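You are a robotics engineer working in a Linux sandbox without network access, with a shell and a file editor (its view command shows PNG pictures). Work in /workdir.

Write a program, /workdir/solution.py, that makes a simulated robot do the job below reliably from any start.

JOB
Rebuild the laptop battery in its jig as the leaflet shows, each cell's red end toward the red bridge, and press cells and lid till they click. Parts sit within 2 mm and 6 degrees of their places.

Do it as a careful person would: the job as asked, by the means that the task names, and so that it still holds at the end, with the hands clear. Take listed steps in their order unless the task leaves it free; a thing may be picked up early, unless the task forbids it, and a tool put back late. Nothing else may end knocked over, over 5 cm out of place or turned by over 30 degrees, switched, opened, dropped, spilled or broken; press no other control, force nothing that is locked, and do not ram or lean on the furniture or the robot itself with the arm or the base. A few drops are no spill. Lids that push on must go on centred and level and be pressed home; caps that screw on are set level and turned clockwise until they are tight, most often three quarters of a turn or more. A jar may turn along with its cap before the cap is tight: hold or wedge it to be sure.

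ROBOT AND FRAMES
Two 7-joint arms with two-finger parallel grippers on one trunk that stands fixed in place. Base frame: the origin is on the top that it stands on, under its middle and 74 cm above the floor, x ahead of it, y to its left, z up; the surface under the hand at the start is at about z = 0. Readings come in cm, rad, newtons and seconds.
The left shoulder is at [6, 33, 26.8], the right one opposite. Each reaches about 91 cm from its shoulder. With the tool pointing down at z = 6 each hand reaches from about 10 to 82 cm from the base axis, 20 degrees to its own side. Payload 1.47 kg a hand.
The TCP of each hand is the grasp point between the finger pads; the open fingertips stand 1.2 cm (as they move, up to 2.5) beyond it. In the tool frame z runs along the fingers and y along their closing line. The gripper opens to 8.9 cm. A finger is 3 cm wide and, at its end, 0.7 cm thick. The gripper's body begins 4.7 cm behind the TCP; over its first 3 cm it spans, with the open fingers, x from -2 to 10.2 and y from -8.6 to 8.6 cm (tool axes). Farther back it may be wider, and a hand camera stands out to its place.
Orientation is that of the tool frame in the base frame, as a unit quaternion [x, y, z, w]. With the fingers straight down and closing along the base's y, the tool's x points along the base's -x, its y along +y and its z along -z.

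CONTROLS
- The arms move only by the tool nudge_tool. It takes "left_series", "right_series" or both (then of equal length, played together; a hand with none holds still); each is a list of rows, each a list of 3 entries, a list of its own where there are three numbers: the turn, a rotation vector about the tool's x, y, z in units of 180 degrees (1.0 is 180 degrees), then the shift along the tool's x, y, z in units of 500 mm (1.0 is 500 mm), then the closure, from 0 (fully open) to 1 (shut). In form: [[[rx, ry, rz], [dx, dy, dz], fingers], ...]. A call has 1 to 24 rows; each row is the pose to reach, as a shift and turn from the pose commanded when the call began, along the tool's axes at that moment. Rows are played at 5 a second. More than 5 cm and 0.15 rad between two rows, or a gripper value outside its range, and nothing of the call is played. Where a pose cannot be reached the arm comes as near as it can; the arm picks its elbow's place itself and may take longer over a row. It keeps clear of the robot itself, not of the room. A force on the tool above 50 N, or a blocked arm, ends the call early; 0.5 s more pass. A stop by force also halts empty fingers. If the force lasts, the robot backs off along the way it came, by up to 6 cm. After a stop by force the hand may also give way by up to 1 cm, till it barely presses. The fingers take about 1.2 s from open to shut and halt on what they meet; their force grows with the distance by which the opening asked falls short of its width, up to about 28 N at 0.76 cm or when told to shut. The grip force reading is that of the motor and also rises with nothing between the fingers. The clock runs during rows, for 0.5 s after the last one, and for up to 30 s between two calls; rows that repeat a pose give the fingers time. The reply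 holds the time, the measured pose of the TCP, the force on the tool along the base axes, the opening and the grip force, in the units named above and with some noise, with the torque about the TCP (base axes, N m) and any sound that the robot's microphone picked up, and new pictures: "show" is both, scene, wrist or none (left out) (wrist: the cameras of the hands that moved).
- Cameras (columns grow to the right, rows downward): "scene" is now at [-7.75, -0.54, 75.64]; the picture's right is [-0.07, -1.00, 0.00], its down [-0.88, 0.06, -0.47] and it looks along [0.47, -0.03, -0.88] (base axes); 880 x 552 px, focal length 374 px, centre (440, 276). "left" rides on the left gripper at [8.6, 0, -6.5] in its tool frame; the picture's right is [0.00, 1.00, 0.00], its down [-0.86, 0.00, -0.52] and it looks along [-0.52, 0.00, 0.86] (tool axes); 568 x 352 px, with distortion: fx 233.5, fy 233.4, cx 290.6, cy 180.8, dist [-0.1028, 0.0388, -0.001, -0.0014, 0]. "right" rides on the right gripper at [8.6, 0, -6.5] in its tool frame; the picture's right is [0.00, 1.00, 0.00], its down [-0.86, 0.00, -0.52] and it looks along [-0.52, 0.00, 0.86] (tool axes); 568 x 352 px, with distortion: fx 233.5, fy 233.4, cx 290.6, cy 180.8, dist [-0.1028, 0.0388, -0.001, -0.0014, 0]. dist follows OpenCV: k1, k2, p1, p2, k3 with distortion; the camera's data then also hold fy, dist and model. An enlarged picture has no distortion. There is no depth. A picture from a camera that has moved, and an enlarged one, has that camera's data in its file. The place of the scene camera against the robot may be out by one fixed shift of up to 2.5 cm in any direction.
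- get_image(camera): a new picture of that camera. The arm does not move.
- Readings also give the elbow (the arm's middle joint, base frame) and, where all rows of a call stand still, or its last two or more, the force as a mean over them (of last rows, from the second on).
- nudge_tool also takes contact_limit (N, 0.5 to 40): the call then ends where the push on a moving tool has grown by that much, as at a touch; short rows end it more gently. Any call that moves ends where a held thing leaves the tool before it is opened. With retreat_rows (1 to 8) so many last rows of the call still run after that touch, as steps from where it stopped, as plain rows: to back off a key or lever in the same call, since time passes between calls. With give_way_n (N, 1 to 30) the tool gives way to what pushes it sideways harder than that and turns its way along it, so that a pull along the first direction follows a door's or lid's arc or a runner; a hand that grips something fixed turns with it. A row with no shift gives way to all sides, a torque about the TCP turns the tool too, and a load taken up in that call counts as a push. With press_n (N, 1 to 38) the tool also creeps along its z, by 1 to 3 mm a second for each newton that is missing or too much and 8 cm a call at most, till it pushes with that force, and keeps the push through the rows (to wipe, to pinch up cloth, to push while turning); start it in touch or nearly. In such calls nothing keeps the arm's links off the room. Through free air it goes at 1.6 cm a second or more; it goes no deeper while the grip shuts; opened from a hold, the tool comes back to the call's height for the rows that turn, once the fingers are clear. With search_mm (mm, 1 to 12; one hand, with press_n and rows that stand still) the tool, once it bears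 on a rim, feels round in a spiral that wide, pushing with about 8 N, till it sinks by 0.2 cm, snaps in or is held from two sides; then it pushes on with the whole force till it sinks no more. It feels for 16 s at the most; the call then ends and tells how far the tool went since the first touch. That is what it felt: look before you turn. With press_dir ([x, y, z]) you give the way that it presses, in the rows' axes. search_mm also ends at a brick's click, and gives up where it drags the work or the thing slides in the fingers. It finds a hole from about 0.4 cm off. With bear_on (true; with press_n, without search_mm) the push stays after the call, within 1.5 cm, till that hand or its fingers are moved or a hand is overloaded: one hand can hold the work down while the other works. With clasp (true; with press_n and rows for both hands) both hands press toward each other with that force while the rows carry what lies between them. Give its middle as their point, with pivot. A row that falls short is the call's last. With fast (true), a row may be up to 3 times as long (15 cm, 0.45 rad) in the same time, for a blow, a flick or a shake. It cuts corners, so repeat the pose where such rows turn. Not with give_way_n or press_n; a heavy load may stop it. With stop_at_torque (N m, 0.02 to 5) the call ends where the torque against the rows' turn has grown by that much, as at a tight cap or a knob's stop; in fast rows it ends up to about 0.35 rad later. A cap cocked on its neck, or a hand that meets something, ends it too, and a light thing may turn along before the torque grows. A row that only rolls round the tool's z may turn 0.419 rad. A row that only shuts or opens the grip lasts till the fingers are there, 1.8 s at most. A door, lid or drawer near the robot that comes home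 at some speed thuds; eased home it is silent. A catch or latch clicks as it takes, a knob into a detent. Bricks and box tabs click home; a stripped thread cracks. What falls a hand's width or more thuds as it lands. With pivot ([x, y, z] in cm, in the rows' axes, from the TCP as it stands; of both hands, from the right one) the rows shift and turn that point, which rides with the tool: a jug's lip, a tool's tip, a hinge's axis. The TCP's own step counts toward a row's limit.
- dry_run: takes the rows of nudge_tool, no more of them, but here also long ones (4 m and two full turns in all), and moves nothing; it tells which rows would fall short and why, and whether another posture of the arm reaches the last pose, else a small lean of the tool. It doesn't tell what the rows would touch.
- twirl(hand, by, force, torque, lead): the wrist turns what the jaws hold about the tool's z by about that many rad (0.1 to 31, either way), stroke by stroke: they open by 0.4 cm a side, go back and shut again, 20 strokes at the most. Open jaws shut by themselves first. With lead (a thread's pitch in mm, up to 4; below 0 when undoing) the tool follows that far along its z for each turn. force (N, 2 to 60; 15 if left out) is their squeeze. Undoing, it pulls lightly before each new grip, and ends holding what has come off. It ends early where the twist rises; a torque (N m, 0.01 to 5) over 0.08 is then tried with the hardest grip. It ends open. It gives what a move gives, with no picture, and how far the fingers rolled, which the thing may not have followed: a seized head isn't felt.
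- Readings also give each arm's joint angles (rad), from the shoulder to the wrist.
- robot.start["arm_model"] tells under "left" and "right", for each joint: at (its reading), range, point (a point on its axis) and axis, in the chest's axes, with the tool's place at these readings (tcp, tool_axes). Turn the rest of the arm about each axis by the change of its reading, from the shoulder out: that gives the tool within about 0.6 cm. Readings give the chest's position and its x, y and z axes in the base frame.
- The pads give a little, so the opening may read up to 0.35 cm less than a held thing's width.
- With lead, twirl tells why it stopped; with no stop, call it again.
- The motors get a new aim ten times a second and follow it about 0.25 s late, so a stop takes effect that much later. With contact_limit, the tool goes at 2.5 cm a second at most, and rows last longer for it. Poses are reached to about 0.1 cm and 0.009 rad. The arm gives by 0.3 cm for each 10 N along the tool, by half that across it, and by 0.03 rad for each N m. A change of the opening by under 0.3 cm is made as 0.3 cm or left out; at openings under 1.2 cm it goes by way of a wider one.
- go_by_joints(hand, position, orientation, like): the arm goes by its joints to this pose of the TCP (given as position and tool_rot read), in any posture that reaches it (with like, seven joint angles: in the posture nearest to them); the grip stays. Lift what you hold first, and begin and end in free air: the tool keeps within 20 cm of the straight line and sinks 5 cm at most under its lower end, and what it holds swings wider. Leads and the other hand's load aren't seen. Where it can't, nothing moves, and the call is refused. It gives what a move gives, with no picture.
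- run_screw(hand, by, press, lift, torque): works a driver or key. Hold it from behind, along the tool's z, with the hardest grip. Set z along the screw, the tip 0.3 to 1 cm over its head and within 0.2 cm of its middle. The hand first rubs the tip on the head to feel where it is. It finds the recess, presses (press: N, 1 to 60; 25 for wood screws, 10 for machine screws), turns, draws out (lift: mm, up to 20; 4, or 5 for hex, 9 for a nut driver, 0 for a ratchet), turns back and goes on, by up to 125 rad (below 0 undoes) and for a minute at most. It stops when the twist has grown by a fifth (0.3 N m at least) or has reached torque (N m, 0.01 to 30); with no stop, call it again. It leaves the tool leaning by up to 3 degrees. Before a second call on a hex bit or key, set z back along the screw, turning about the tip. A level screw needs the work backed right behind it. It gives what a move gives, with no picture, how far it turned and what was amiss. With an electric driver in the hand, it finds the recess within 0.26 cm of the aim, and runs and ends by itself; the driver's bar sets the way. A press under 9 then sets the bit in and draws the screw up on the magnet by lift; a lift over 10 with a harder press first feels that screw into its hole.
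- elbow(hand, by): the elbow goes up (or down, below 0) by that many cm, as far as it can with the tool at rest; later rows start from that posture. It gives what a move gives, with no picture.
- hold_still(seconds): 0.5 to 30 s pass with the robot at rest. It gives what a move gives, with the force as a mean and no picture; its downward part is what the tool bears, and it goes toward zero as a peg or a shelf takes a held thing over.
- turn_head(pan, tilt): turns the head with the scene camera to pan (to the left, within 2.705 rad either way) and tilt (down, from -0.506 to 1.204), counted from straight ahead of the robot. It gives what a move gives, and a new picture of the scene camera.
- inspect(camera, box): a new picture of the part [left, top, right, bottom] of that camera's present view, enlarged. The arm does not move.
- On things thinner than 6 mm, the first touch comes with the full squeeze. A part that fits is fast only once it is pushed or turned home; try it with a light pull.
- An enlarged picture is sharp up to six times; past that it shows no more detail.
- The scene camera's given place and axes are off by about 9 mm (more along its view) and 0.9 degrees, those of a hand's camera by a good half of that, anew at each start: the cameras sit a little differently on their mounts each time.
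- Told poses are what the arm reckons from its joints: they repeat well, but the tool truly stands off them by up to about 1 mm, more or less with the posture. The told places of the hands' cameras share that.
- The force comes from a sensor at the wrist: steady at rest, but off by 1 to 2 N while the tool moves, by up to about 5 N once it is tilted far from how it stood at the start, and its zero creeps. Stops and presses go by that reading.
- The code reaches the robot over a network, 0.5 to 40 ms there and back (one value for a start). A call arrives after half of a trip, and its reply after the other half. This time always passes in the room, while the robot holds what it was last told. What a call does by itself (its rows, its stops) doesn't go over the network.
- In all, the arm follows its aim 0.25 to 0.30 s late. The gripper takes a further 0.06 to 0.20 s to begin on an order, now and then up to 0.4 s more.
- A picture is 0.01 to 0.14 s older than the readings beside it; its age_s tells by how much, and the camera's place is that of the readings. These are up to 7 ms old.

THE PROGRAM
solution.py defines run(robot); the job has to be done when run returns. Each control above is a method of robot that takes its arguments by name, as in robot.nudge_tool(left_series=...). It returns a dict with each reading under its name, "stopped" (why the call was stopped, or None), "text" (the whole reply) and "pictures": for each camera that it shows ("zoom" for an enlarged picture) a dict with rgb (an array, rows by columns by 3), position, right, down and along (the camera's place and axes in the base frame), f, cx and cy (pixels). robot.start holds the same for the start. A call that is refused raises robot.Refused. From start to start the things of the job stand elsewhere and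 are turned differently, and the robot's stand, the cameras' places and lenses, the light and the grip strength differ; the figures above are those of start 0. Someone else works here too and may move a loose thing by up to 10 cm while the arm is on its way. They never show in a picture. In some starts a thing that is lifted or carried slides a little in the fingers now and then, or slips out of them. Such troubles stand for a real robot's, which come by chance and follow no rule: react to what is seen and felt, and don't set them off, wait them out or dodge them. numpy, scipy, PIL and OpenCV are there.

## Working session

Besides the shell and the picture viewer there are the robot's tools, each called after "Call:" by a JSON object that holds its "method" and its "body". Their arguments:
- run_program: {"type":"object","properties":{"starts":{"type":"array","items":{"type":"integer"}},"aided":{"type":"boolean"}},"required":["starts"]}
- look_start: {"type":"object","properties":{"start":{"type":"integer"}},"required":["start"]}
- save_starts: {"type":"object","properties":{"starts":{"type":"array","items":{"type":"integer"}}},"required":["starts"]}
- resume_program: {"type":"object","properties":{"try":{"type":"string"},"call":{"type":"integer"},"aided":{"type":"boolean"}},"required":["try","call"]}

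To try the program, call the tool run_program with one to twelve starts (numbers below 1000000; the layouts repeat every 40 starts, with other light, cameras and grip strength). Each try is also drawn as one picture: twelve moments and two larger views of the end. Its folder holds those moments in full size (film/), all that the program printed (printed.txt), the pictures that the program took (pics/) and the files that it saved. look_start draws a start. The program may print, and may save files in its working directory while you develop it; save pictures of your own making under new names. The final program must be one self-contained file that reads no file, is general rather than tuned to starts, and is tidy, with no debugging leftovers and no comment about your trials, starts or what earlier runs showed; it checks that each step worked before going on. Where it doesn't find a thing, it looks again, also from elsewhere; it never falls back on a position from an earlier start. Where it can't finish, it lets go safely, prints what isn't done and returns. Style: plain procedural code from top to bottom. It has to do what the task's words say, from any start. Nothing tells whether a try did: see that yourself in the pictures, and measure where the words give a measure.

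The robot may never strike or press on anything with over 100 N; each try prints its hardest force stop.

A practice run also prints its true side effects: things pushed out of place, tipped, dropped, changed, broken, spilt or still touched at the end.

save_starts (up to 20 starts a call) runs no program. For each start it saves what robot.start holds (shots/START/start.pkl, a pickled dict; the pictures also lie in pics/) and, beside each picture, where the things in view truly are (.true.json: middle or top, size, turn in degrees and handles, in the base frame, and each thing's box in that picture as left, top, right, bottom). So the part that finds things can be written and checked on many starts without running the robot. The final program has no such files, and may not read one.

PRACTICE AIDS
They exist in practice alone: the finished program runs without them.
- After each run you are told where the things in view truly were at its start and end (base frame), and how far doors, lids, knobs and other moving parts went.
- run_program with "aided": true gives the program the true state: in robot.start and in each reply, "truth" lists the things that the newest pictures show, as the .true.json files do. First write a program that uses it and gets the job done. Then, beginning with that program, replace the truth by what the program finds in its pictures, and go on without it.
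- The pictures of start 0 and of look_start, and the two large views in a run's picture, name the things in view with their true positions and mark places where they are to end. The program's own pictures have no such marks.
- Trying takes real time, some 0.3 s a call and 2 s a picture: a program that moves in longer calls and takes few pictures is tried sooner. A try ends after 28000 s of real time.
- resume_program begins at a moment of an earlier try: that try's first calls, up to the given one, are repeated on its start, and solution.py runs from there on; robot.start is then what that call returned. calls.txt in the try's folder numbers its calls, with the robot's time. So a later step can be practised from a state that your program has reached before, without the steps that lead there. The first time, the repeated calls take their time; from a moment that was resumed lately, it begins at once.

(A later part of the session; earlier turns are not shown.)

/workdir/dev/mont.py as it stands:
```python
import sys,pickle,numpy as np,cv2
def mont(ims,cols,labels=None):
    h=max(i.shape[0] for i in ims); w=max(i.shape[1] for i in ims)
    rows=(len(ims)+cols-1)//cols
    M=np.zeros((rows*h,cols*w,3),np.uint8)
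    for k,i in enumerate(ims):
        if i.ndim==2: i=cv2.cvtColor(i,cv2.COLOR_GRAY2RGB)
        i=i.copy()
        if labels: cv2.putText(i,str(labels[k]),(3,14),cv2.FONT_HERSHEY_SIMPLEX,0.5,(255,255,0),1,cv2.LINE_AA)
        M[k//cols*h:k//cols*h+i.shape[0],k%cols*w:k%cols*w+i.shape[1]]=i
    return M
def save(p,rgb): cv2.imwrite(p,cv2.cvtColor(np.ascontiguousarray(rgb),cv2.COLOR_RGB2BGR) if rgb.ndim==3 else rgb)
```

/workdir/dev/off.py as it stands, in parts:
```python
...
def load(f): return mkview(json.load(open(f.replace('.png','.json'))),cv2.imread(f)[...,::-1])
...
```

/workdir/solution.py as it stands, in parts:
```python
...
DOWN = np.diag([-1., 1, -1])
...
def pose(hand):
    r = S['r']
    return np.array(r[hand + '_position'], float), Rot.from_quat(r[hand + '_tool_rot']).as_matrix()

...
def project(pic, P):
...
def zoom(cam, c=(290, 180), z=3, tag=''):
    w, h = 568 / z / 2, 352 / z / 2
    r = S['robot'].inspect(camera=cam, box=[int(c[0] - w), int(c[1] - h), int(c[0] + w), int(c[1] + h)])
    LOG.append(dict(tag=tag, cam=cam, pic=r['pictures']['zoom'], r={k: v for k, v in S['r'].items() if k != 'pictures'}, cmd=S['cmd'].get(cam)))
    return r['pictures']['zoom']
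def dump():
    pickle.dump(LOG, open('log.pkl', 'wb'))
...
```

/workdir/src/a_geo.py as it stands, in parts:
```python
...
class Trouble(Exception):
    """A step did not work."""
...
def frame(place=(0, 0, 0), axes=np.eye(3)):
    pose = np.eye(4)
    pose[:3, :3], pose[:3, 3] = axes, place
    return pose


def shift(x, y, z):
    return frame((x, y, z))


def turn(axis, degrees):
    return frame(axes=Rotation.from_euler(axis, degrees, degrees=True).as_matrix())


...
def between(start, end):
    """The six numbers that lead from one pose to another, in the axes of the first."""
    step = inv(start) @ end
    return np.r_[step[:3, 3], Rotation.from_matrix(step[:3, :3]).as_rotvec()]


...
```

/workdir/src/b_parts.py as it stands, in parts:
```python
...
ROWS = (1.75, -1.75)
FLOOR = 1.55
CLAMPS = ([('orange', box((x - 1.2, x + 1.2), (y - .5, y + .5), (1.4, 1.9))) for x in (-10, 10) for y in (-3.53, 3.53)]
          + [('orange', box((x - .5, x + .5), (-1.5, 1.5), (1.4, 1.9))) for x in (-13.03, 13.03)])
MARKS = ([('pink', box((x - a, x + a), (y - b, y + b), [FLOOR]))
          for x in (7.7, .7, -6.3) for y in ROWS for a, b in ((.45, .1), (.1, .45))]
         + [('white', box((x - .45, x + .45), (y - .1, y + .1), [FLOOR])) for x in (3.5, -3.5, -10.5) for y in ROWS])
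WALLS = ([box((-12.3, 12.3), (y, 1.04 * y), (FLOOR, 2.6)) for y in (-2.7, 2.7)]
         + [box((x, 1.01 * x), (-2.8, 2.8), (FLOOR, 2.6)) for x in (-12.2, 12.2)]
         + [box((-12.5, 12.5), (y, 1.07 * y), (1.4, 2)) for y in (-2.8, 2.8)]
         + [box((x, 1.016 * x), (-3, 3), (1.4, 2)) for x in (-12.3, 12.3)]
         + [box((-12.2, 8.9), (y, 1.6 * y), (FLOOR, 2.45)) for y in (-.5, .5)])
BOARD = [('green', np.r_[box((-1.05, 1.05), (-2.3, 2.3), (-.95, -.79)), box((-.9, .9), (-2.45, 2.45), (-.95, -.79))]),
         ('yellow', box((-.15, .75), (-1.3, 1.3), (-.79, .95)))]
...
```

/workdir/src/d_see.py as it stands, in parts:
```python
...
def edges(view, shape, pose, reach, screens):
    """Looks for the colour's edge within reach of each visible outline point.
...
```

View /workdir/view/a.png

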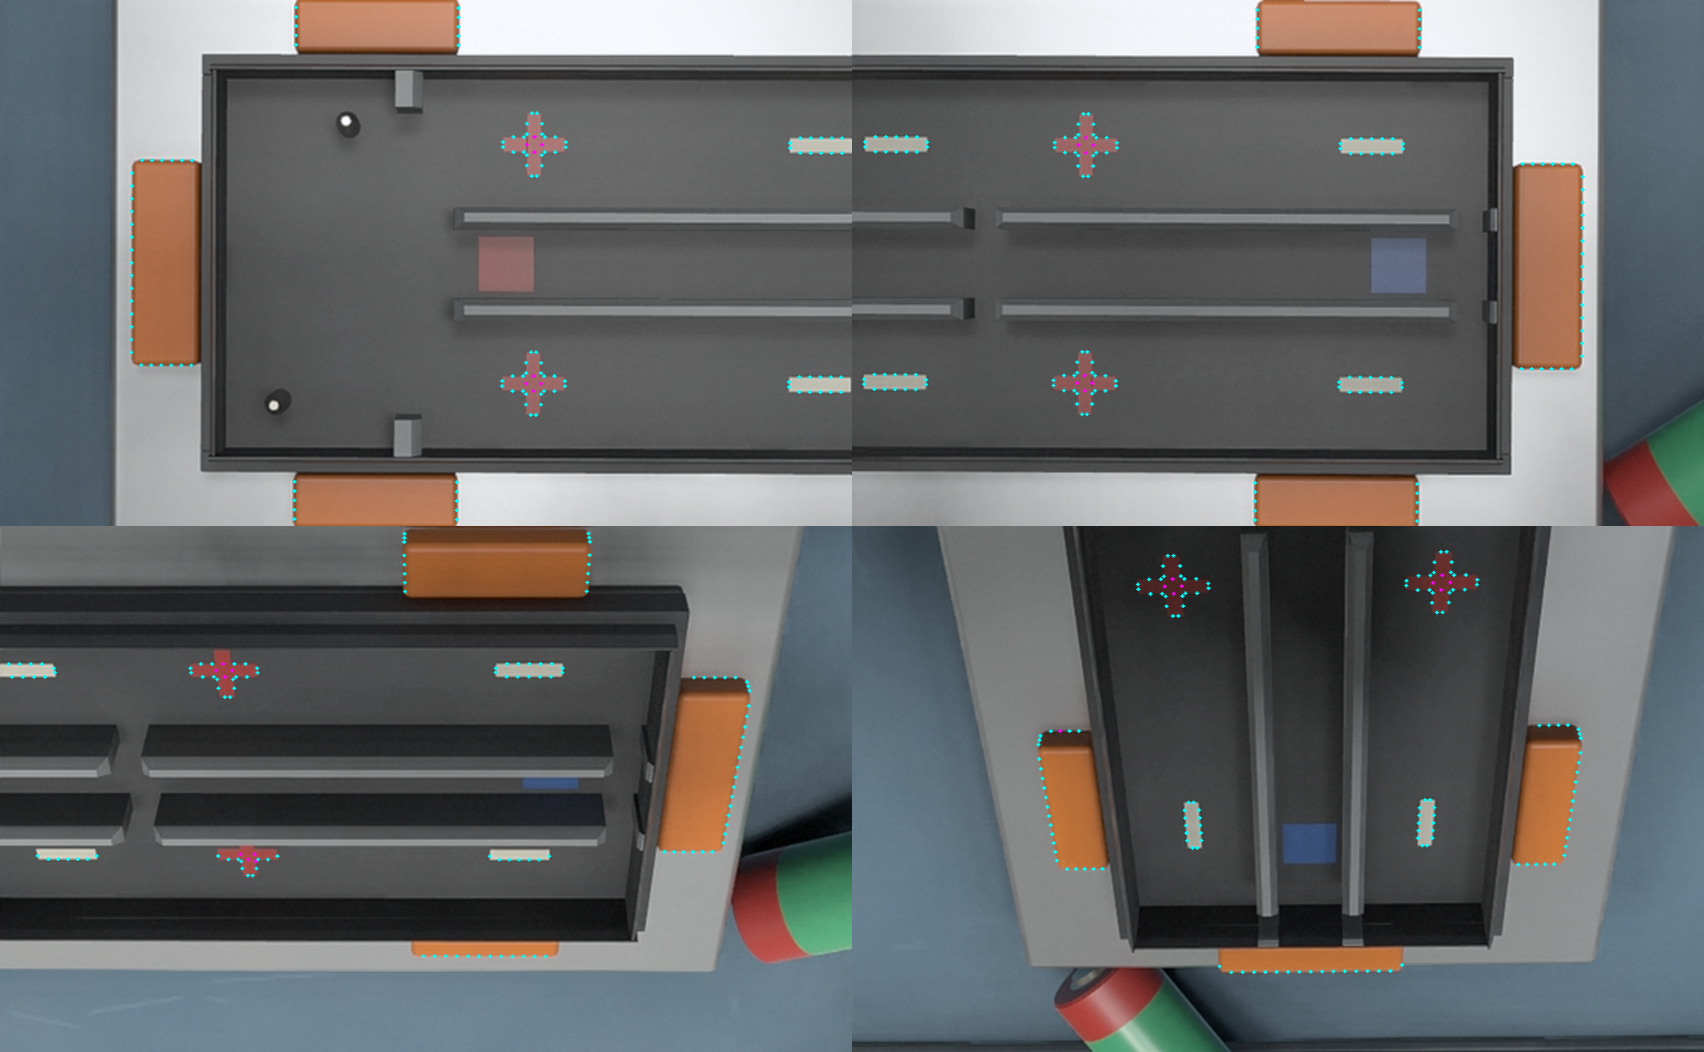

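```bash
cd /workdir && python3 - <<'E'
s=open('src/b_parts.py').read()
s=s.replace("box((x - 1.2, x + 1.2), (y - .5, y + .5), (1.4, 1.9))) for x in (-10, 10) for y in (-3.53, 3.53)","box((x - 1.18, x + 1.18), (y - .4, y + .4), (1.4, 1.8))) for x in (-10, 10) for y in (-3.44, 3.44)")
s=s.replace("box((x - .5, x + .5), (-1.5, 1.5), (1.4, 1.9))) for x in (-13.03, 13.03)","box((x - .5, x + .5), (-1.49, 1.49), (1.4, 1.8))) for x in (-13.04, 13.04)")
s=s.replace("FLOOR = 1.55","FLOOR = 1.58").replace("((.45, .1), (.1, .45))","((.46, .11), (.11, .46))").replace("(x - .45, x + .45), (y - .1, y + .1)","(x - .46, x + .46), (y - .11, y + .11)")
open('src/b_parts.py','w').write(s)
E
cat > src/c_arm.py <<'E'
# ---------------------------------------------------------------- the arms

SIDE = {'left': 1, 'right': -1}
OTHER = {'left': 'right', 'right': 'left'}
UPPER, FORE, WRIST = np.array([[5.25, 0, 29.3], [-7.75, 0, 34.25], [-7.6, 0, 24.68]])
FLIP = np.diag([-1., -1, 1])
LOWEST, HIGHEST = np.array([[-2.8, -1.8, -2.8, .5, -2.8, -1.4, -2.75], [2.8, 1.8, 2.8, 3, 2.8, 2.8, 2.75]])
OPEN = 8.9
# Balls that cover an arm: link, x, outward y and z in the link's axes, radius.
BALLS = np.array([
    (0, 0, 0, -8, 5), (0, 0, 2, 0, 5), (1, 0, -8, 0, 5), (1, 0, -8, 8, 5), (1, 0, -7, 14, 5), (1, 0, 0, 16, 5),
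    (2, 0, 0, 22, 5.5), (2, 5.25, -2, 29.3, 5.5), (3, 0, 8.5, 0, 6), (3, -4.25, 8, 5.7, 6), (3, -7.75, 6, 9.7, 6),
    (3, -7.75, 0, 14.7, 5.5), (4, 0, 0, -11.5, 5), (4, 0, -6, -6.5, 4.5), (4, 0, -6, 0, 4.5), (5, 0, 0, 0, 4.5),
    (5, -7.6, 0, -3.5, 4.5), (5, -7.6, 0, 2.5, 4.5), (6, 0, 0, -14, 4.5), (6, 0, 2.3, -8.5, 3.7),
    (6, 0, -2.3, -8.5, 3.7), (6, 8.6, 0, -7.5, 2.8), (6, 6.5, 0, -12, 2.5)])
POSTS = np.array([(0, 0, z, 5) for z in range(0, 75, 6)] + [(6, y, z, 5) for y in (-33, 33) for z in (0, 5, 10, 15)])


def call(control, **arguments):
    reply = getattr(now.robot, control)(**arguments)
    now.readings.update(reply)
    return reply


def tool(hand):
    return frame(now.readings[hand + '_position'], Rotation.from_quat(now.readings[hand + '_tool_rot']).as_matrix())


def joints(hand):
    return np.array(now.readings[hand + '_joint angles'], float)


def gap(hand):
    return now.readings[hand + '_finger_gap']


def tip(opening):
    """How far the fingertips stand beyond the TCP."""
    return np.sqrt(5.5 ** 2 - (opening / 2 - .9) ** 2) - 3.19


def spins(axis, angles):
    return Rotation.from_rotvec(np.outer(angles, np.eye(3)['xyz'.index(axis)])).as_matrix()


def links(hand, q):
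    """Axes and origins of the seven links for many postures. The last link is the tool."""
    axes, total = [], np.eye(3)
    for index, angles in enumerate(np.atleast_2d(q).T):
        total = total @ (spins('y', angles) if index % 2 else spins('z', -SIDE[hand] * angles))
        axes.append(total)
    axes[6] = axes[6] @ FLIP
    shoulder = np.tile([6, 33 * SIDE[hand], 26.8], (len(total), 1))
    elbow = shoulder + axes[2] @ UPPER
    wrist = elbow + axes[3] @ FORE
    return np.stack(axes, 1), np.stack([shoulder] * 3 + [elbow, wrist, wrist, wrist + axes[5] @ WRIST], 1)


def postures(hand, pose):
    """Joint angles that reach a pose, one set for each of many angles of the last joint."""
    q7 = np.arange(LOWEST[6] + .01, HIGHEST[6], .03)
    sixth = pose[:3, :3] @ FLIP @ spins('z', -q7)
    span = pose[:3, 3] - sixth @ WRIST - (6, 33 * SIDE[hand], 26.8)
    found = []
    with np.errstate(invalid='ignore', divide='ignore'):
        bend = np.arccos(((span ** 2).sum(1) - UPPER @ UPPER - FORE @ FORE) / (2 * norm(UPPER) * norm(FORE)))
        q4 = np.nan_to_num(bend + np.arctan2(UPPER[0], UPPER[2]) - np.arctan2(FORE[0], FORE[2]))
        local = spins('y', -q4) @ UPPER + FORE
        across, along = (span * sixth[:, :, 0]).sum(1), (span * sixth[:, :, 2]).sum(1)
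        for branch, sign in product((1, -1), (1, -1)):
            angle = np.arctan2(across, along) + branch * np.arccos(local[:, 2] / np.hypot(across, along))
            z = np.sin(angle)[:, None] * sixth[:, :, 0] + np.cos(angle)[:, None] * sixth[:, :, 2]
            x = (span - local[:, 2:] * z) / local[:, :1]
            fourth = np.stack([x, np.cross(z, x), z], -1)
            third, rest = fourth @ spins('y', -q4), fourth.transpose(0, 2, 1) @ sixth
            found.append(np.c_[np.arctan2(sign * third[:, 1, 2], sign * third[:, 0, 2]), sign * np.arccos(third[:, 2, 2]),
                               np.arctan2(sign * third[:, 2, 1], -sign * third[:, 2, 0]), q4,
                               np.arctan2(-rest[:, 0, 1], rest[:, 1, 1]), np.arctan2(-rest[:, 2, 0], rest[:, 2, 2]), q7])
        q = np.vstack(found) * np.resize([-SIDE[hand], 1], 7)
        return q[((q > LOWEST) & (q < HIGHEST)).all(1)]


def balls(hand, q, opening):
    """Centres and radii of the balls that cover the arm, the fingers and what they hold."""
    table = np.r_[BALLS * (1, 1, SIDE[hand], 1, 1),
                  [(6, 0, side * (opening / 2 + 2), -3.5, 2.2) for side in (1, -1)],
                  [(6, side * now.load[hand], 0, 1, 2 if now.load[hand] else 0) for side in (1, -1)],
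                  [(6, 0, side * opening / 2, tip(opening) - 1.4, 1.4) for side in (1, -1)]]
    axes, origins = links(hand, q)
    link = table[:, 0].astype(int)
    return origins[:, link] + np.einsum('nbij,bj->nbi', axes[:, link], table[:, 1:4]), table[:, 4]


def clearance(hand, q, opening, low=False):
    """The least distance of the arm from the room, the other arm and what lies on the bench.

    With low, the fingers are free to go down among the things.
    """
    centres, radii = balls(hand, q, opening)
    others, other_radii = balls(OTHER[hand], joints(OTHER[hand]), gap(OTHER[hand]))
    fixed = np.r_[POSTS, np.c_[others[0], other_radii]]
    apart = norm(centres[:, 8:, None] - fixed[:, :3], axis=3) - fixed[:, 3]
    x, y, z = np.moveaxis(centres, -1, 0)
    foot, right, left = now.leaflet
    room = np.min([now.wall - y, z - (2 if low else 3),
                   np.max([.93 * (foot + .4 * z - x), right - y, y - left, z - 27], 0)], 0)
    room[:, 8:] = np.minimum(room[:, 8:], apart.min(2))
    return (room - radii)[:, :-4 if low else None].min(1)


def best_posture(hand, pose, opening, low=False, like=None):
    """The easiest posture for a pose and how awkward it is; infinitely so if there is none."""
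    q = postures(hand, pose)
    if not len(q):
        return None, np.inf
    near_limit = np.maximum(.3 - np.minimum(q - LOWEST, HIGHEST - q), 0)
    cost = (q ** 2 @ (.3, 0, 1, 0, 1, 0, 0) + 15 * (near_limit ** 2).sum(1) if like is None
            else 4 * ((q - like) ** 2).sum(1))
    easiest = np.argsort(cost)[:50]
    room = clearance(hand, q[easiest], opening, low)
    cost = cost[easiest] + np.where(room < 0, np.inf, .3 * np.maximum(3 - room, 0) ** 2)
    return q[easiest[cost.argmin()]], cost.min()


def route(hand, goal):
    """Postures to go through so that the whole way is clear: straight if it can be, else by a detour."""
    start = joints(hand)
    needed = min(2.5, clearance(hand, [start, goal], gap(hand)).min() - .5)
    swerves = np.random.default_rng(0).normal(size=(300, 7)) * np.linspace(0, 1, 300)[:, None]
    for via in np.clip((start + goal) / 2 + swerves, LOWEST, HIGHEST):
        if clearance(hand, np.r_[np.linspace(start, via, 20), np.linspace(via, goal, 20)], gap(hand)).min() > needed:
            if np.allclose(via, (start + goal) / 2) and abs(goal - start).max() < 1.5:
                return [goal]
            return [via, goal]
    raise Trouble(f'the {hand} arm has no clear way')


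def travel(hand, pose, like=None):
    """A long move by the joints, from free air to free air."""
    goal, cost = best_posture(hand, pose, gap(hand), like=like)
    if cost == np.inf:
        raise Trouble(f'the {hand} arm cannot get there')
    for q in route(hand, goal):
        axes, origins = links(hand, q)
        try:
            reply = call('go_by_joints', hand=hand, position=origins[0, 6].tolist(), like=q.tolist(),
                         orientation=Rotation.from_matrix(axes[0, 6]).as_quat().tolist())
        except now.robot.Refused as refusal:
            raise Trouble(f'the {hand} arm refused a move: {refusal}')
        if reply['stopped']:
            return reply


def move(hand, pose, opening=None, stride=3., rest=0, **options):
    """A short straight move, in rows of at most stride cm, with the fingers at the given opening."""
    if opening is not None:
        now.closure[hand] = float(np.clip(1 - opening / OPEN, 0, 1))
    step = between(tool(hand), pose)
    count = int(min(max(norm(step[:3]) / stride, norm(step[3:]) / .13) + 1, 24 - rest))
    parts = np.r_[np.arange(1, count + 1) / count, np.ones(rest)]
    rows = [[(part * step[3:] / np.pi).tolist(), (part * step[:3] / 50).tolist(), now.closure[hand]] for part in parts]
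    return call('nudge_tool', **{hand + '_series': rows}, **options)


def grip(hand, opening):
    """Sets the fingers; an opening of 0 squeezes."""
    now.closure[hand] = float(np.clip(1 - opening / OPEN, 0, 1))
    return call('nudge_tool', **{hand + '_series': [[[0, 0, 0], [0, 0, 0], now.closure[hand]]] * 2})

E
cat > src/e_look.py <<'E'
def camera_pose(picture):
    axes = np.array([picture['right'], picture['down'], picture['along']], float).T
    return frame(picture['position'], Rotation.from_matrix(axes).as_matrix())


def fingers(pose, opening):
    """The fingers of a tool as a screen."""
    end = tip(opening)
    return pose, [box(xs, side * (opening / 2 + np.array(ys)), zs) for side in (1, -1)
                  for xs, ys, zs in (((-1.5, 1.5), (.03, .75), (-3, end)), ((-1.5, 1.5), (.3, 1.6), (-5, end - 1.7)))]


def look(camera, points):
    """An enlarged picture that shows the points, with the camera's place corrected."""
    lens = now.lens[camera]
    carrier = now.head if camera == 'scene' else tool(camera)
    seen = put(inv(carrier @ now.mount[camera]), points)
    slopes = np.clip(seen[:, :2] / np.maximum(seen[:, 2:], .1), -1.3, 1.3)
    pixels = lens.centre + lens.f * slopes * (1 + lens.bulge * (slopes ** 2).sum(1, keepdims=True))
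    low, high = np.clip([pixels.min(0), pixels.max(0)], 0, lens.size)
    half = lens.size / 2 * np.clip(((high - low) / lens.size).max(), 1 / 6, .99)
    middle = np.clip((low + high) / 2, half, lens.size - half)
    picture = call('inspect', camera=camera, box=[int(x) for x in np.r_[middle - half, middle + half]])['pictures']['zoom']
    carrier = frame(carrier[:3, 3], (camera_pose(picture) @ inv(lens.mount))[:3, :3])
    return Record(rgb=picture['rgb'].astype(np.float32), tool=carrier, pose=carrier @ now.mount[camera],
                  f=picture['f'], centre=np.array([picture['cx'], picture['cy']]) - .5,
                  screens=[] if camera == 'scene' else [fingers(carrier, gap(camera))])


def aim(hand, target, distance, yaw, lean=0):
    """The tool pose from which the hand's camera looks at a target. With a lean of 31 it looks straight down."""
    attitude = turn('z', yaw) @ turn('y', lean) @ DOWN
    return shift(*(target - put(attitude @ now.mount[hand], (0, 0, distance)))) @ attitude


def begin(robot):
    now.robot, now.readings = robot, dict(robot.start)
    now.closure = {hand: float(np.clip(1 - gap(hand) / OPEN, 0, 1)) for hand in SIDE}
    now.load = {hand: 0 for hand in SIDE}
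    now.head = camera_pose(robot.start['pictures']['scene'])
    now.lens, now.mount = {}, {}
    for camera, picture in robot.start['pictures'].items():
        mount = inv(now.head if camera == 'scene' else tool(camera)) @ camera_pose(picture)
        now.lens[camera] = Record(mount=mount, f=picture['f'], centre=np.array([picture['cx'], picture['cy']]),
                                  size=np.array(picture['rgb'].shape[1::-1]), bulge=.8 * picture.get('dist', [0])[0])
        now.mount[camera] = mount.copy()

E
cat > dev/debug.py <<'E'

# ================= development wrapper (not in the final program) =================
import pickle, time, traceback, os, json
np.set_printoptions(precision=3, suppress=True, linewidth=170)
DBG = Record(n=0, fits=[], log=open('calls.log', 'w'))
def six(T): return np.r_[T[:3,3],Rotation.from_matrix(T[:3,:3]).as_euler('ZYX',degrees=True)]
def dif(A, B): d = between(A, B); return np.r_[d[:3], np.degrees(d[3:])]
_call = call
def call(control, **a):
    DBG.n += 1
    try: r = _call(control, **a)
    except Exception as e:
        print(f'#{DBG.n} {control} REFUSED {e}'); raise
    DBG.log.write(f'#{DBG.n} {control} { {k: (v if "series" not in k else np.r_[v[-1][0], np.array(v[-1][1]) * 50, v[-1][2]]) for k, v in a.items()} }\n{r["text"]}\n'); DBG.log.flush()
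    return r
def checkpoint(name):
    pickle.dump((DBG.n, {k: v for k, v in vars(now).items() if k not in ('robot', 'readings')}), open(f'cp_{name}.pkl', 'wb'))
    print(f'== checkpoint {name} at call {DBG.n}')
def restore(robot, path):
    DBG.n, d = pickle.load(open(path, 'rb')); vars(now).update(d); now.robot, now.readings = robot, dict(robot.start)
def draw(view,shape,pose,screens=(),reach=.1,gain=1.3,im=None):
    if im is None: im=(255*(np.clip(view.rgb,0,255)/255)**(1/gain)).astype(np.uint8)
    P,N,ok=edges(view,shape,pose,reach,list(screens)+view.screens)
    m=(P*N).sum(1)
    for p,o,e,z in zip(project(view,P),ok,m,P[:,2]):
        c=(255,0,255) if not o else (0,255,255) if abs(e)<max(.06,1.2*z/view.f) else (255,255,0)
        cv2.circle(im,tuple((p*16).astype(int)),18,c,-1,cv2.LINE_AA,4)
    return im
def show(tag, views, shape, pose, screens=()):
    for k, v in enumerate(views):
        cv2.imwrite(f'fit_{DBG.n:04d}_{tag}_{k}.jpg', draw(v, shape, pose, screens)[..., ::-1])
def keep(tag, **d):
    d = {k: ([Record(**{**vars(x), 'rgb': x.rgb.astype(np.uint8)}) for x in v] if k == 'views' else v) for k, v in d.items()}
    pickle.dump(d, open(f'keep_{DBG.n:04d}_{tag}.pkl', 'wb'))
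E
cat > dev/build.sh <<'E'
#!/bin/bash
# build.sh [experiment file]
cd /workdir; cat src/*.py > solution.py
if [ -n "$1" ]; then cat dev/debug.py "$@" >> solution.py; fi
python3 -m py_compile solution.py
E
chmod +x dev/build.sh
cat > dev/x1.py <<'E'
JIG = CLAMPS + MARKS
def calibrate(hand):
    views = []
    s = SIDE[hand]
    for along, yaw, distance in ((0, 0, 24), (0, 90 * s, 26), (-7, 180 * s, 22), (7, 180 * s, 22)):
        travel(hand, aim(hand, put(now.jig, (along, 0, 1.6)), distance, yaw))
        views.append(look(hand, put(now.jig, box((-15, 15), (-5.5, 5.5), [1.6]))))
    for reaches in ((1.5, 1, 1, .6, .4), (.4, .25, .15, .1, .1)):
        now.jig, share = fit(views, JIG, frame((*now.jig[:2, 3], 0), now.jig[:3, :3]), [2, 2, .002, .0001, .0001, .1], reaches, [(now.jig, WALLS)], now.mount[hand])
    print(hand, six(now.jig), share, dif(now.lens[hand].mount, now.mount[hand]))
    show('cal', views, JIG, now.jig, [(now.jig, WALLS)])
def register(view):
    seen, share = fit([view], JIG, now.jig, [.5, .5, .3, .02, .02, .05], (.6, .4, .25, .15, .1, .1), [(now.jig, WALLS)])
    show('reg', [view], JIG, seen, [(seen, WALLS)])
    print('  register', dif(now.jig, seen), round(share, 2))
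    return seen
def run(robot):
    begin(robot)
    T = {t['name']: t for t in json.load(open('/workdir/shots/4/pics/000_scene.true.json'))['things']}
    c = T['battery shell']['centre']
    now.jig = shift(c[0], c[1], 0) @ turn('z', -90); now.wall = c[1] + 59; now.leaflet = (c[0] + 21, c[1] - 30, c[1] + 28)
    travel('right', shift(35, -38, 22) @ turn('z', -90) @ DOWN)
    calibrate('left')
    travel('left', aim('left', put(now.jig, (0, 0, 3)), 36, -90 + 360 - 0 if 0 else 270, -25))
    print(six(tool('left')), joints('left'))
    calibrate('right')
    checkpoint('cal')
    v = look('left', put(now.jig, box((-14, 14), (-4.5, 4.5), (1.4, 6)))); register(v)
    B = shift(46.9, -26, 2.55)
    G = B @ shift(.3, 0, .95 - .75 + tip(.9)) @ turn('z', -90) @ DOWN
    grip('right', 2.2)
    travel('right', shift(0, 5, 6) @ G); v1 = look('right', put(B, box((-2, 2), (-3.3, 3.3), (-1, 1))))
    move('right', shift(0, 0, 4) @ G); v2 = look('right', put(B, box((-2, 2), (-3.3, 3.3), (-1, 1))))
    B, share = fit([v1, v2], BOARD, B, [1, 1, 1, .5, .5, .5]); print(six(B), share); show('b', [v1, v2], BOARD, B)
    G = B @ shift(.3, 0, .95 - .75 + tip(.9)) @ turn('z', -90) @ DOWN
    for k in range(3):
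        move('right', shift(0, 0, 2) @ G); print('err', dif(shift(0, 0, 2) @ G, tool('right')))
    for k in range(2):
        r = move('right', G, stride=.5, contact_limit=3); print('err', dif(G, tool('right')), r['stopped'])
    v3 = look('right', put(B, box((-2, 2), (-3.3, 3.3), (-1, 1)))); show('b', [v3], BOARD, B)
    r = grip('right', 0); print(r['text'])
    H = inv(tool('right')) @ B
    move('right', shift(0, 0, 6) @ G)
    seat = now.jig @ shift(10.9, 0, 1.55 + .95)
    P = seat @ inv(H)
    travel('right', shift(0, 0, 5) @ P)
    move('right', shift(0, 0, 1.4) @ P)
    checkpoint('hover')
    B = tool('right') @ H
    va = look('right', put(B, box((-5, 3), (-4.5, 4.5), (-2.5, 1)))); Ja = register(va)
    vb = look('left', put(B, box((-8, 3), (-4.5, 4.5), (-2.5, 1)))); vb.screens += va.screens; Jb = register(vb)
    keep('hover', views=[va, vb], B=B, H=H, jig=now.jig)
    for vs in ([va], [vb], [va, vb]):
        B2, share = fit(vs, BOARD, B, [.5, .5, .5, .2, .2, .2]); print('raw', dif(B, B2), share)
    va.pose = now.jig @ inv(Ja) @ va.pose; vb.pose = now.jig @ inv(Jb) @ vb.pose
    for vs in ([va], [vb], [va, vb]):
        B2, share = fit(vs, BOARD, B, [.5, .5, .5, .2, .2, .2]); print('reg', dif(seat, B2), share)
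    show('h', [va, vb], BOARD, B2)
    for k in range(2):
        P = seat @ inv(B2) @ va.tool if k == 0 else P
        move('right', shift(0, 0, 1.1) @ P); print('err', dif(shift(0, 0, 1.1) @ P, tool('right')))
    r = move('right', shift(0, 0, -.3) @ P, stride=.1, contact_limit=4); print(dif(P, tool('right')), r['text'])
    look('left', put(B, box((-3, 3), (-3.5, 3.5), (-2.5, 1))))
E
dev/build.sh dev/x1.py
```

```text
(no output)
```

Call:
{"method": "run_program", "body": {"starts": [4]}}

```text
start 4: the program ran to its end; ended at 49 s after 45 calls; force stops 0; side effects: bp shell is still touched; bp board is still touched; picture: runs/009_start4/film.png
truly, at the start (base frame, cm): protection board middle [46.9, -26.0, 2.6], turned 0.0 degrees; blue contact bridge middle [25.6, -26.7, 1.6], turned 0.0 degrees; white contact bridge middle [30.4, -26.7, 1.6], turned 0.0 degrees; white contact bridge middle [35.2, -26.7, 1.6], turned 0.0 degrees; red contact bridge middle [40.0, -26.7, 1.6], turned 0.0 degrees; round cell middle [29.7, 21.6, 1.5], turned 87.0 degrees; round cell middle [22.4, 14.8, 1.9], turned -80.0 degrees; round cell middle [13.6, 24.3, 0.9], turned -57.0 degrees; round cell middle [47.7, 39.7, 0.9], turned -21.0 degrees; round cell middle [47.9, 18.9, 0.9], turned 95.0 degrees; round cell middle [39.0, 15.3, 1.7], turned -107.0 degrees; battery lid middle [36.4, -36.4, 1.5], turned 0.0 degrees; pack parts tray middle [36.4, -31.9, 0.8], turned -90.0 degrees; battery shell middle [30.8, -5.2, 2.0], turned -90.0 degrees; cell tray middle [33.8, 21.8, 1.0], turned -90.0 degrees; pack jig middle [30.8, -5.2, 1.0], turned -90.0 degrees
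truly, at the end (base frame, cm): protection board middle [30.7, -16.1, 2.7], turned -90.0 degrees; blue contact bridge middle [25.6, -26.7, 1.6], turned 0.0 degrees; white contact bridge middle [30.4, -26.7, 1.6], turned 0.0 degrees; white contact bridge middle [35.2, -26.7, 1.6], turned 0.0 degrees; red contact bridge middle [40.0, -26.7, 1.6], turned 0.0 degrees; round cell middle [29.7, 21.6, 1.5], turned 87.0 degrees; round cell middle [22.4, 14.8, 1.9], turned -80.0 degrees; round cell middle [13.6, 24.3, 0.9], turned -57.0 degrees; round cell middle [47.7, 39.7, 0.9], turned -21.0 degrees; round cell middle [47.9, 18.9, 0.9], turned 95.0 degrees; round cell middle [39.0, 15.3, 1.7], turned -107.0 degrees; battery lid middle [36.4, -36.4, 1.5], turned 0.0 degrees; battery shell middle [30.7, -5.2, 2.0], turned -90.0 degrees; pack jig middle [30.8, -5.2, 1.0], turned -90.0 degrees; pack parts tray middle [36.4, -31.9, 0.8], turned -90.0 degrees; cell tray middle [33.8, 21.8, 1.0], turned -90.0 degrees
t_tool_rot: [0.69, 0.69, -0.154, 0.153]
left_contact_force: [0.4, -0.4, -0.3]
left_mean force: [0.51, -0.42, -0.3]
left_moment: [0.02, 0.06, -0.03]
left_finger_gap: 8.88
left_grip_force: 0.0
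left_joint angles: [0.293, -0.698, 0.106, 2.777, 0.585, 0.974, 1.635]
left_elbow: [-8.41, 36.81, 52.59]
right_position: [47.34, -25.98, 4.93]
right_tool_rot: [0.708, 0.706, -0.004, 0.006]
right_contact_force: [0.2, -0.1, 0.1]
right_mean force: [0.19, -0.16, 0.07]
right_moment: [0.01, 0.02, 0.0]
right_finger_gap: 0.92
right_grip_force: 28.0
right_joint angles: [0.129, 0.164, 0.042, 2.433, -0.042, 0.546, -1.361]
right_elbow: [15.79, -31.5, 54.91]
right joints allow a turn about the tool's z of: [4.538, -1.745]
chest position: [0.01, -0.0, 26.79]
chest axes: [[1.0, 0.0, 0.0], [0.0, 1.0, 0.0], [0.0, 0.0, 1.0]]
head pan, tilt: [0.014, 1.098]
== checkpoint hover at call 39
  register [ 0.001 -0.018  0.011  0.107  0.051  0.052] 0.86
  register [ 0.057 -0.116  0.002 -0.065  0.245 -0.043] 0.79
raw [-0.011  0.117  0.086  3.983 -1.429 -0.473] 0.9014084507042254
raw [-0.115 -0.032  0.141  0.913 -1.171 -0.462] 0.8533333333333334
raw [-0.02  -0.017  0.09   0.591 -0.948 -0.861] 0.7517241379310344
reg [ 0.028  0.117  1.397  3.466 -1.492 -0.812] 0.9014084507042254
reg [-0.14   0.075  1.496  0.521 -1.407 -0.831] 0.8513513513513513
reg [ 0.024  0.084  1.413  0.382 -1.352 -0.954] 0.8758620689655172
err [ 0.061 -0.024 -0.052  0.088  0.362 -0.099]
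err [-0.049 -0.015 -0.041  0.09  -0.096 -0.093]
[-0.02  -0.028 -0.161  0.09  -0.096 -0.093] clock: 48.9
left_position: [30.76, 14.16, 20.49]
left_tool_rot: [0.69, 0.69, -0.154, 0.153]
left_contact_force: [0.6, -0.3, -0.4]
left_moment: [0.0, 0.09, -0.04]
left_finger_gap: 8.88
left_grip_force: 0.0
left_joint angles: [0.293, -0.698, 0.106, 2.777, 0.585, 0.974, 1.635]
left_elbow: [-8.41, 36.81, 52.59]
right_position: [30.85, -16.4, 5.04]
right_tool_rot: [1.0, 0.004, -0.006, -0.013]
right_contact_force: [0.2, 0.1, 0.5]
right_moment: [0.01, 0.05, -0.01]
right_finger_gap: 0.88
right_grip_force: 28.2
right_joint angles: [0.51, -0.192, 0.077, 2.855, 0.093, 0.475, 0.494]
right_elbow: [5.4, -32.91, 56.61]
right joints allow a turn about the tool's z of: [3.316, -4.363]
chest position: [0.01, -0.0, 26.79]
chest axes: [[1.0, 0.0, 0.0], [0.0, 1.0, 0.0], [0.0, 0.0, 1.0]]
head pan, tilt: [0.014, 1.098]
stopped in row 13 (right hand): the force on the tool changed by as much as was asked; the commanded pose now lies on the row's line, as far along as the tool got
```

```bash
cd /workdir && head -12 runs/009_start4/printed.txt; ls runs/009_start4; cat > dev/v.py <<'E'
import sys,glob
sys.path.insert(0,'/workdir/dev')
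from mont import *
# v.py run cols pattern... (pattern may end with @a:b)
run=sorted(glob.glob('/workdir/runs/*'))[-1] if sys.argv[1]=='-' else glob.glob('/workdir/runs/'+sys.argv[1]+'*')[0]
fs=[]
for p in sys.argv[3:]:
    p,_,sl=p.partition('@'); f=sorted(glob.glob(run+'/'+p))
    fs+=eval('f['+(sl or ':')+']')
print(run,len(fs))
save('/workdir/view/a.png',mont([cv2.imread(f)[...,::-1] for f in fs],int(sys.argv[2]),[f.split('/')[-1] for f in fs]))
E
python3 dev/v.py - 3 'fit*jpg@8:' 'pics/*zoom.png@-1:'; head -50 runs/009_start4/calls.txt | cut -c1-150 | tail -22
```

```text
left [ 30.795  -5.253   0.    -89.999  -0.      0.   ] 0.8602564102564103 [-0.295  0.53  -0.112  0.075  0.401 -0.272]
[  30.76    14.17    20.49    90.019   25.084 -179.913] [ 0.293 -0.698  0.105  2.777  0.585  0.974  1.635]
right [ 30.909  -5.114  -0.    -89.973   0.003   0.001] 0.8532227185705169 [-0.007  0.271 -1.134  0.071  0.044  0.041]
== checkpoint cal at call 21
  register [ 0.103 -0.118 -0.011 -0.018  0.186 -0.046] 0.81
[ 47.014 -26.04    2.442   0.143  -0.155  -0.983] 0.953125
err [ 0.036  0.083  0.013 -0.09   0.416 -0.262]
err [-0.012 -0.027  0.074 -0.165 -0.153  0.305]
err [ 0.026 -0.037 -0.037 -0.17  -0.151 -0.262]
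err [-0.043  0.013  0.045  0.316 -0.151 -0.266] None
err [-0.035  0.033 -0.036 -0.004  0.172  0.304] None
clock: 38.2
calls.log
calls.txt
cp_cal.pkl
cp_hover.pkl
film
film.png
fit_0010_cal_0.jpg
fit_0010_cal_1.jpg
fit_0010_cal_2.jpg
fit_0010_cal_3.jpg
fit_0021_cal_0.jpg
fit_0021_cal_1.jpg
fit_0021_cal_2.jpg
fit_0021_cal_3.jpg
fit_0022_reg_0.jpg
fit_0028_b_0.jpg
fit_0028_b_1.jpg
fit_0034_b_0.jpg
fit_0040_reg_0.jpg
fit_0041_h_0.jpg
fit_0041_h_1.jpg
fit_0041_reg_0.jpg
keep_0041_hover.pkl
pics
printed.txt
solution.py
/workdir/runs/009_start4 9
24 29.2 s go_by_joints
25 30.9 s go_by_joints
26 31.0 s inspect
27 31.9 s nudge_tool
28 31.9 s inspect
29 32.7 s nudge_tool
30 33.6 s nudge_tool
31 34.4 s nudge_tool
32 35.9 s nudge_tool
33 36.6 s nudge_tool
34 36.7 s inspect
35 38.2 s nudge_tool
36 39.4 s nudge_tool
37 41.2 s go_by_joints
38 43.0 s go_by_joints
39 43.9 s nudge_tool
40 43.9 s inspect
41 44.1 s inspect
42 45.1 s nudge_tool
43 45.8 s nudge_tool
44 48.9 s nudge_tool
45 48.9 s inspect
```

View /workdir/view/a.png

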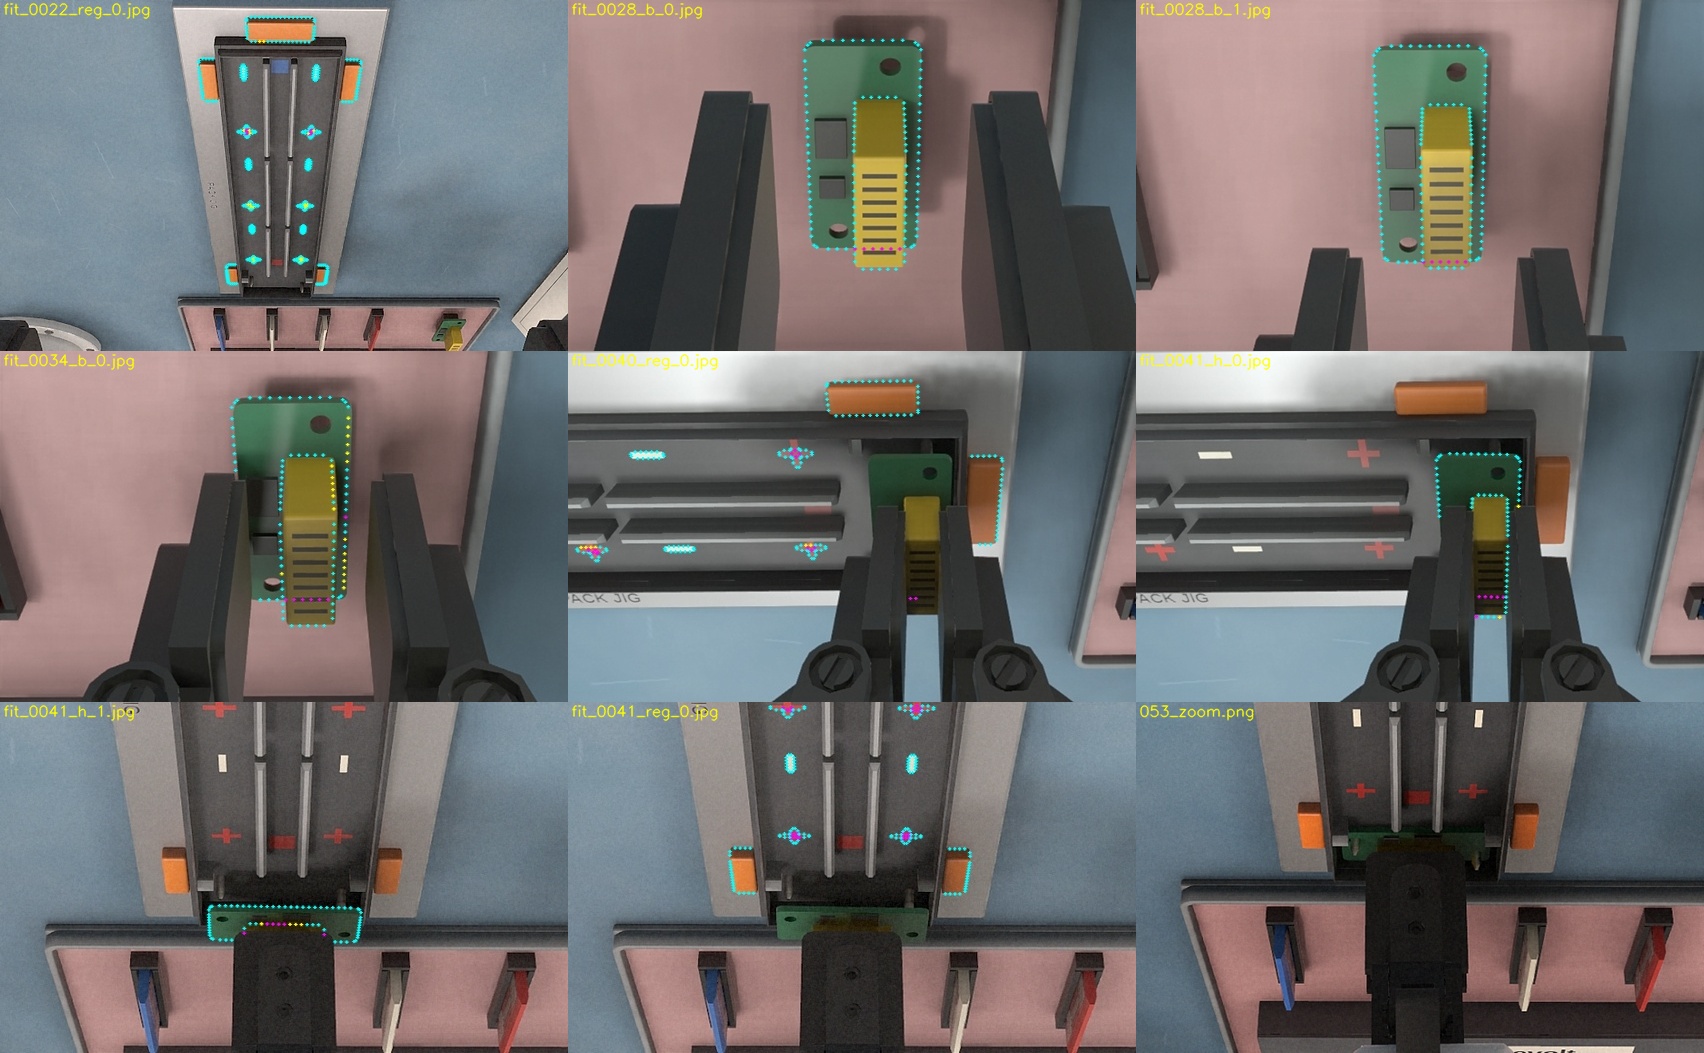

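```bash
cd /workdir && cat > dev/x2.py <<'E'
def row(d): return [(np.radians(d[3:]) / np.pi).tolist(), (np.array(d[:3]) / 50).tolist(), now.closure['right']]
def run(robot):
    restore(robot, '/workdir/runs/009_start4/cp_hover.pkl')
    move('right', shift(0, 0, 3) @ tool('right'))
    T0 = tool('right')
    def step(*ds):
        call('nudge_tool', right_series=[row(d) for d in ds]); return dif(T0, tool('right'))
    print('zero', [step([0] * 6)[[0, 1, 2, 5]] for k in range(3)])
    print('x .02', np.array([step([.02, 0, 0, 0, 0, 0])[0] for k in range(14)]))
    print('x -.02', np.array([step([-.02, 0, 0, 0, 0, 0])[0] for k in range(14)]))
    print('rz .1', np.array([step([0, 0, 0, 0, 0, .1])[5] for k in range(14)]))
    print('rz -.1', np.array([step([0, 0, 0, 0, 0, -.1])[5] for k in range(14)]))
    print('with z move'); 
    for k in range(10): print(step([.02, 0, 1 - 2 * (k % 2), 0, 0, .1]))
    print('out and back')
    for k in range(8): print(step([.5, .5, .5, 2, 2, 2], [.02, 0, 0, 0, 0, .1], [.02, 0, 0, 0, 0, .1]))
    print('joints')
    for k in range(8):
        P = T0 @ shift(.02 * k, 0, 0) @ turn('z', .1 * k)
        call('go_by_joints', hand='right', position=P[:3, 3].tolist(), orientation=Rotation.from_matrix(P[:3, :3]).as_quat().tolist(), like=joints('right').tolist()); print(dif(P, tool('right')))
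E
dev/build.sh dev/x2.py
```

```text
(no output)
```

Call:
{"method": "resume_program", "body": {"try": "009_start4", "call": 39}}

```text
start 4: the program ran to its end; ended at 111 s after 86 calls; force stops 0; side effects: bp board is still touched; picture: runs/010_start4/film.png
truly, at the start (base frame, cm): protection board middle [46.9, -26.0, 2.6], turned 0.0 degrees; blue contact bridge middle [25.6, -26.7, 1.6], turned 0.0 degrees; white contact bridge middle [30.4, -26.7, 1.6], turned 0.0 degrees; white contact bridge middle [35.2, -26.7, 1.6], turned 0.0 degrees; red contact bridge middle [40.0, -26.7, 1.6], turned 0.0 degrees; round cell middle [29.7, 21.6, 1.5], turned 87.0 degrees; round cell middle [22.4, 14.8, 1.9], turned -80.0 degrees; round cell middle [13.6, 24.3, 0.9], turned -57.0 degrees; round cell middle [47.7, 39.7, 0.9], turned -21.0 degrees; round cell middle [47.9, 18.9, 0.9], turned 95.0 degrees; round cell middle [39.0, 15.3, 1.7], turned -107.0 degrees; battery lid middle [36.4, -36.4, 1.5], turned 0.0 degrees; pack parts tray middle [36.4, -31.9, 0.8], turned -90.0 degrees; battery shell middle [30.8, -5.2, 2.0], turned -90.0 degrees; cell tray middle [33.8, 21.8, 1.0], turned -90.0 degrees; pack jig middle [30.8, -5.2, 1.0], turned -90.0 degrees
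truly, at the end (base frame, cm): protection board middle [30.9, -16.2, 6.9], turned -91.0 degrees; blue contact bridge middle [25.6, -26.7, 1.6], turned 0.0 degrees; white contact bridge middle [30.4, -26.7, 1.6], turned 0.0 degrees; white contact bridge middle [35.2, -26.7, 1.6], turned 0.0 degrees; red contact bridge middle [40.0, -26.7, 1.6], turned 0.0 degrees; round cell middle [29.7, 21.6, 1.5], turned 87.0 degrees; round cell middle [22.4, 14.8, 1.9], turned -80.0 degrees; round cell middle [13.6, 24.3, 0.9], turned -57.0 degrees; round cell middle [47.7, 39.7, 0.9], turned -21.0 degrees; round cell middle [47.9, 18.9, 0.9], turned 95.0 degrees; round cell middle [39.0, 15.3, 1.7], turned -107.0 degrees; battery lid middle [36.4, -36.4, 1.5], turned 0.0 degrees; battery shell middle [30.8, -5.2, 2.0], turned -90.0 degrees; pack jig middle [30.8, -5.2, 1.0], turned -90.0 degrees; pack parts tray middle [36.4, -31.9, 0.8], turned -90.0 degrees; cell tray middle [33.8, 21.8, 1.0], turned -90.0 degrees
zero [array([ 0.02 , -0.03 , -0.   , -0.115]), array([ 0.02 , -0.03 , -0.   , -0.115]), array([ 0.03 , -0.03 , -0.   , -0.115])]
x .02 [0.03  0.15  0.14  0.14  0.14  0.249 0.229 0.229 0.229 0.229 0.359 0.339 0.339 0.339]
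x -.02 [0.339 0.339 0.339 0.339 0.219 0.239 0.239 0.239 0.239 0.13  0.149 0.15  0.15  0.15 ]
rz .1 [-0.115 -0.115 -0.115 -0.115  0.573  0.458  0.458  0.458  0.458  1.031  0.917  0.917  0.917  0.917]
rz -.1 [ 0.917  0.917  0.917  0.917  0.917  0.917  0.458  0.458  0.458  0.458  0.458 -0.115 -0.115 -0.115]
with z move
[ 0.114  0.029  0.96  -0.    -0.    -0.   ]
[ 0.099 -0.041 -0.05   0.     0.115 -0.115]
[ 0.104  0.019  0.93   0.     0.115 -0.115]
[ 0.13   0.049 -0.011  0.117  0.229  0.573]
[ 0.154 -0.022  0.949  0.001  0.115  0.229]
[ 0.16   0.058 -0.031  0.001  0.115  0.229]
[ 0.234 -0.012  0.939  0.002  0.115  0.573]
[ 0.25   0.008 -0.071  0.002  0.115  0.688]
[ 0.284 -0.003  0.939  0.002  0.115  0.688]
[ 0.311  0.057 -0.011  0.002  0.115  0.688]
out and back
[ 0.32   0.017 -0.061  0.233  0.343  1.031]
[ 0.35  -0.013 -0.001  0.116 -0.001  0.916]
[ 0.39  -0.024 -0.042  0.117 -0.001  1.26 ]
[ 0.36  -0.024 -0.011 -0.11   0.459  1.375]
[ 0.389 -0.064 -0.012  0.118  0.229  1.375]
[ 0.45  -0.024 -0.032  0.233  0.228  1.489]
[ 0.409 -0.034 -0.052  0.005  0.344  1.833]
[ 0.48   0.005 -0.002 -0.11   0.115  1.833]
joints
[ 0.021  0.04   0.03  -0.114  0.115  0.   ]
[ 0.02   0.02   0.02  -0.114  0.115 -0.1  ]
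[ 0.     0.03   0.02  -0.114  0.115 -0.2  ]
[-0.019  0.03   0.02  -0.114  0.115 -0.3  ]
[-0.039  0.03   0.02  -0.112  0.116  0.173]
[-0.059  0.03   0.02  -0.112  0.116  0.073]
[ 0.03   0.008  0.049 -0.112  0.116 -0.027]
[ 0.     0.009  0.049 -0.112  0.116 -0.127]
```

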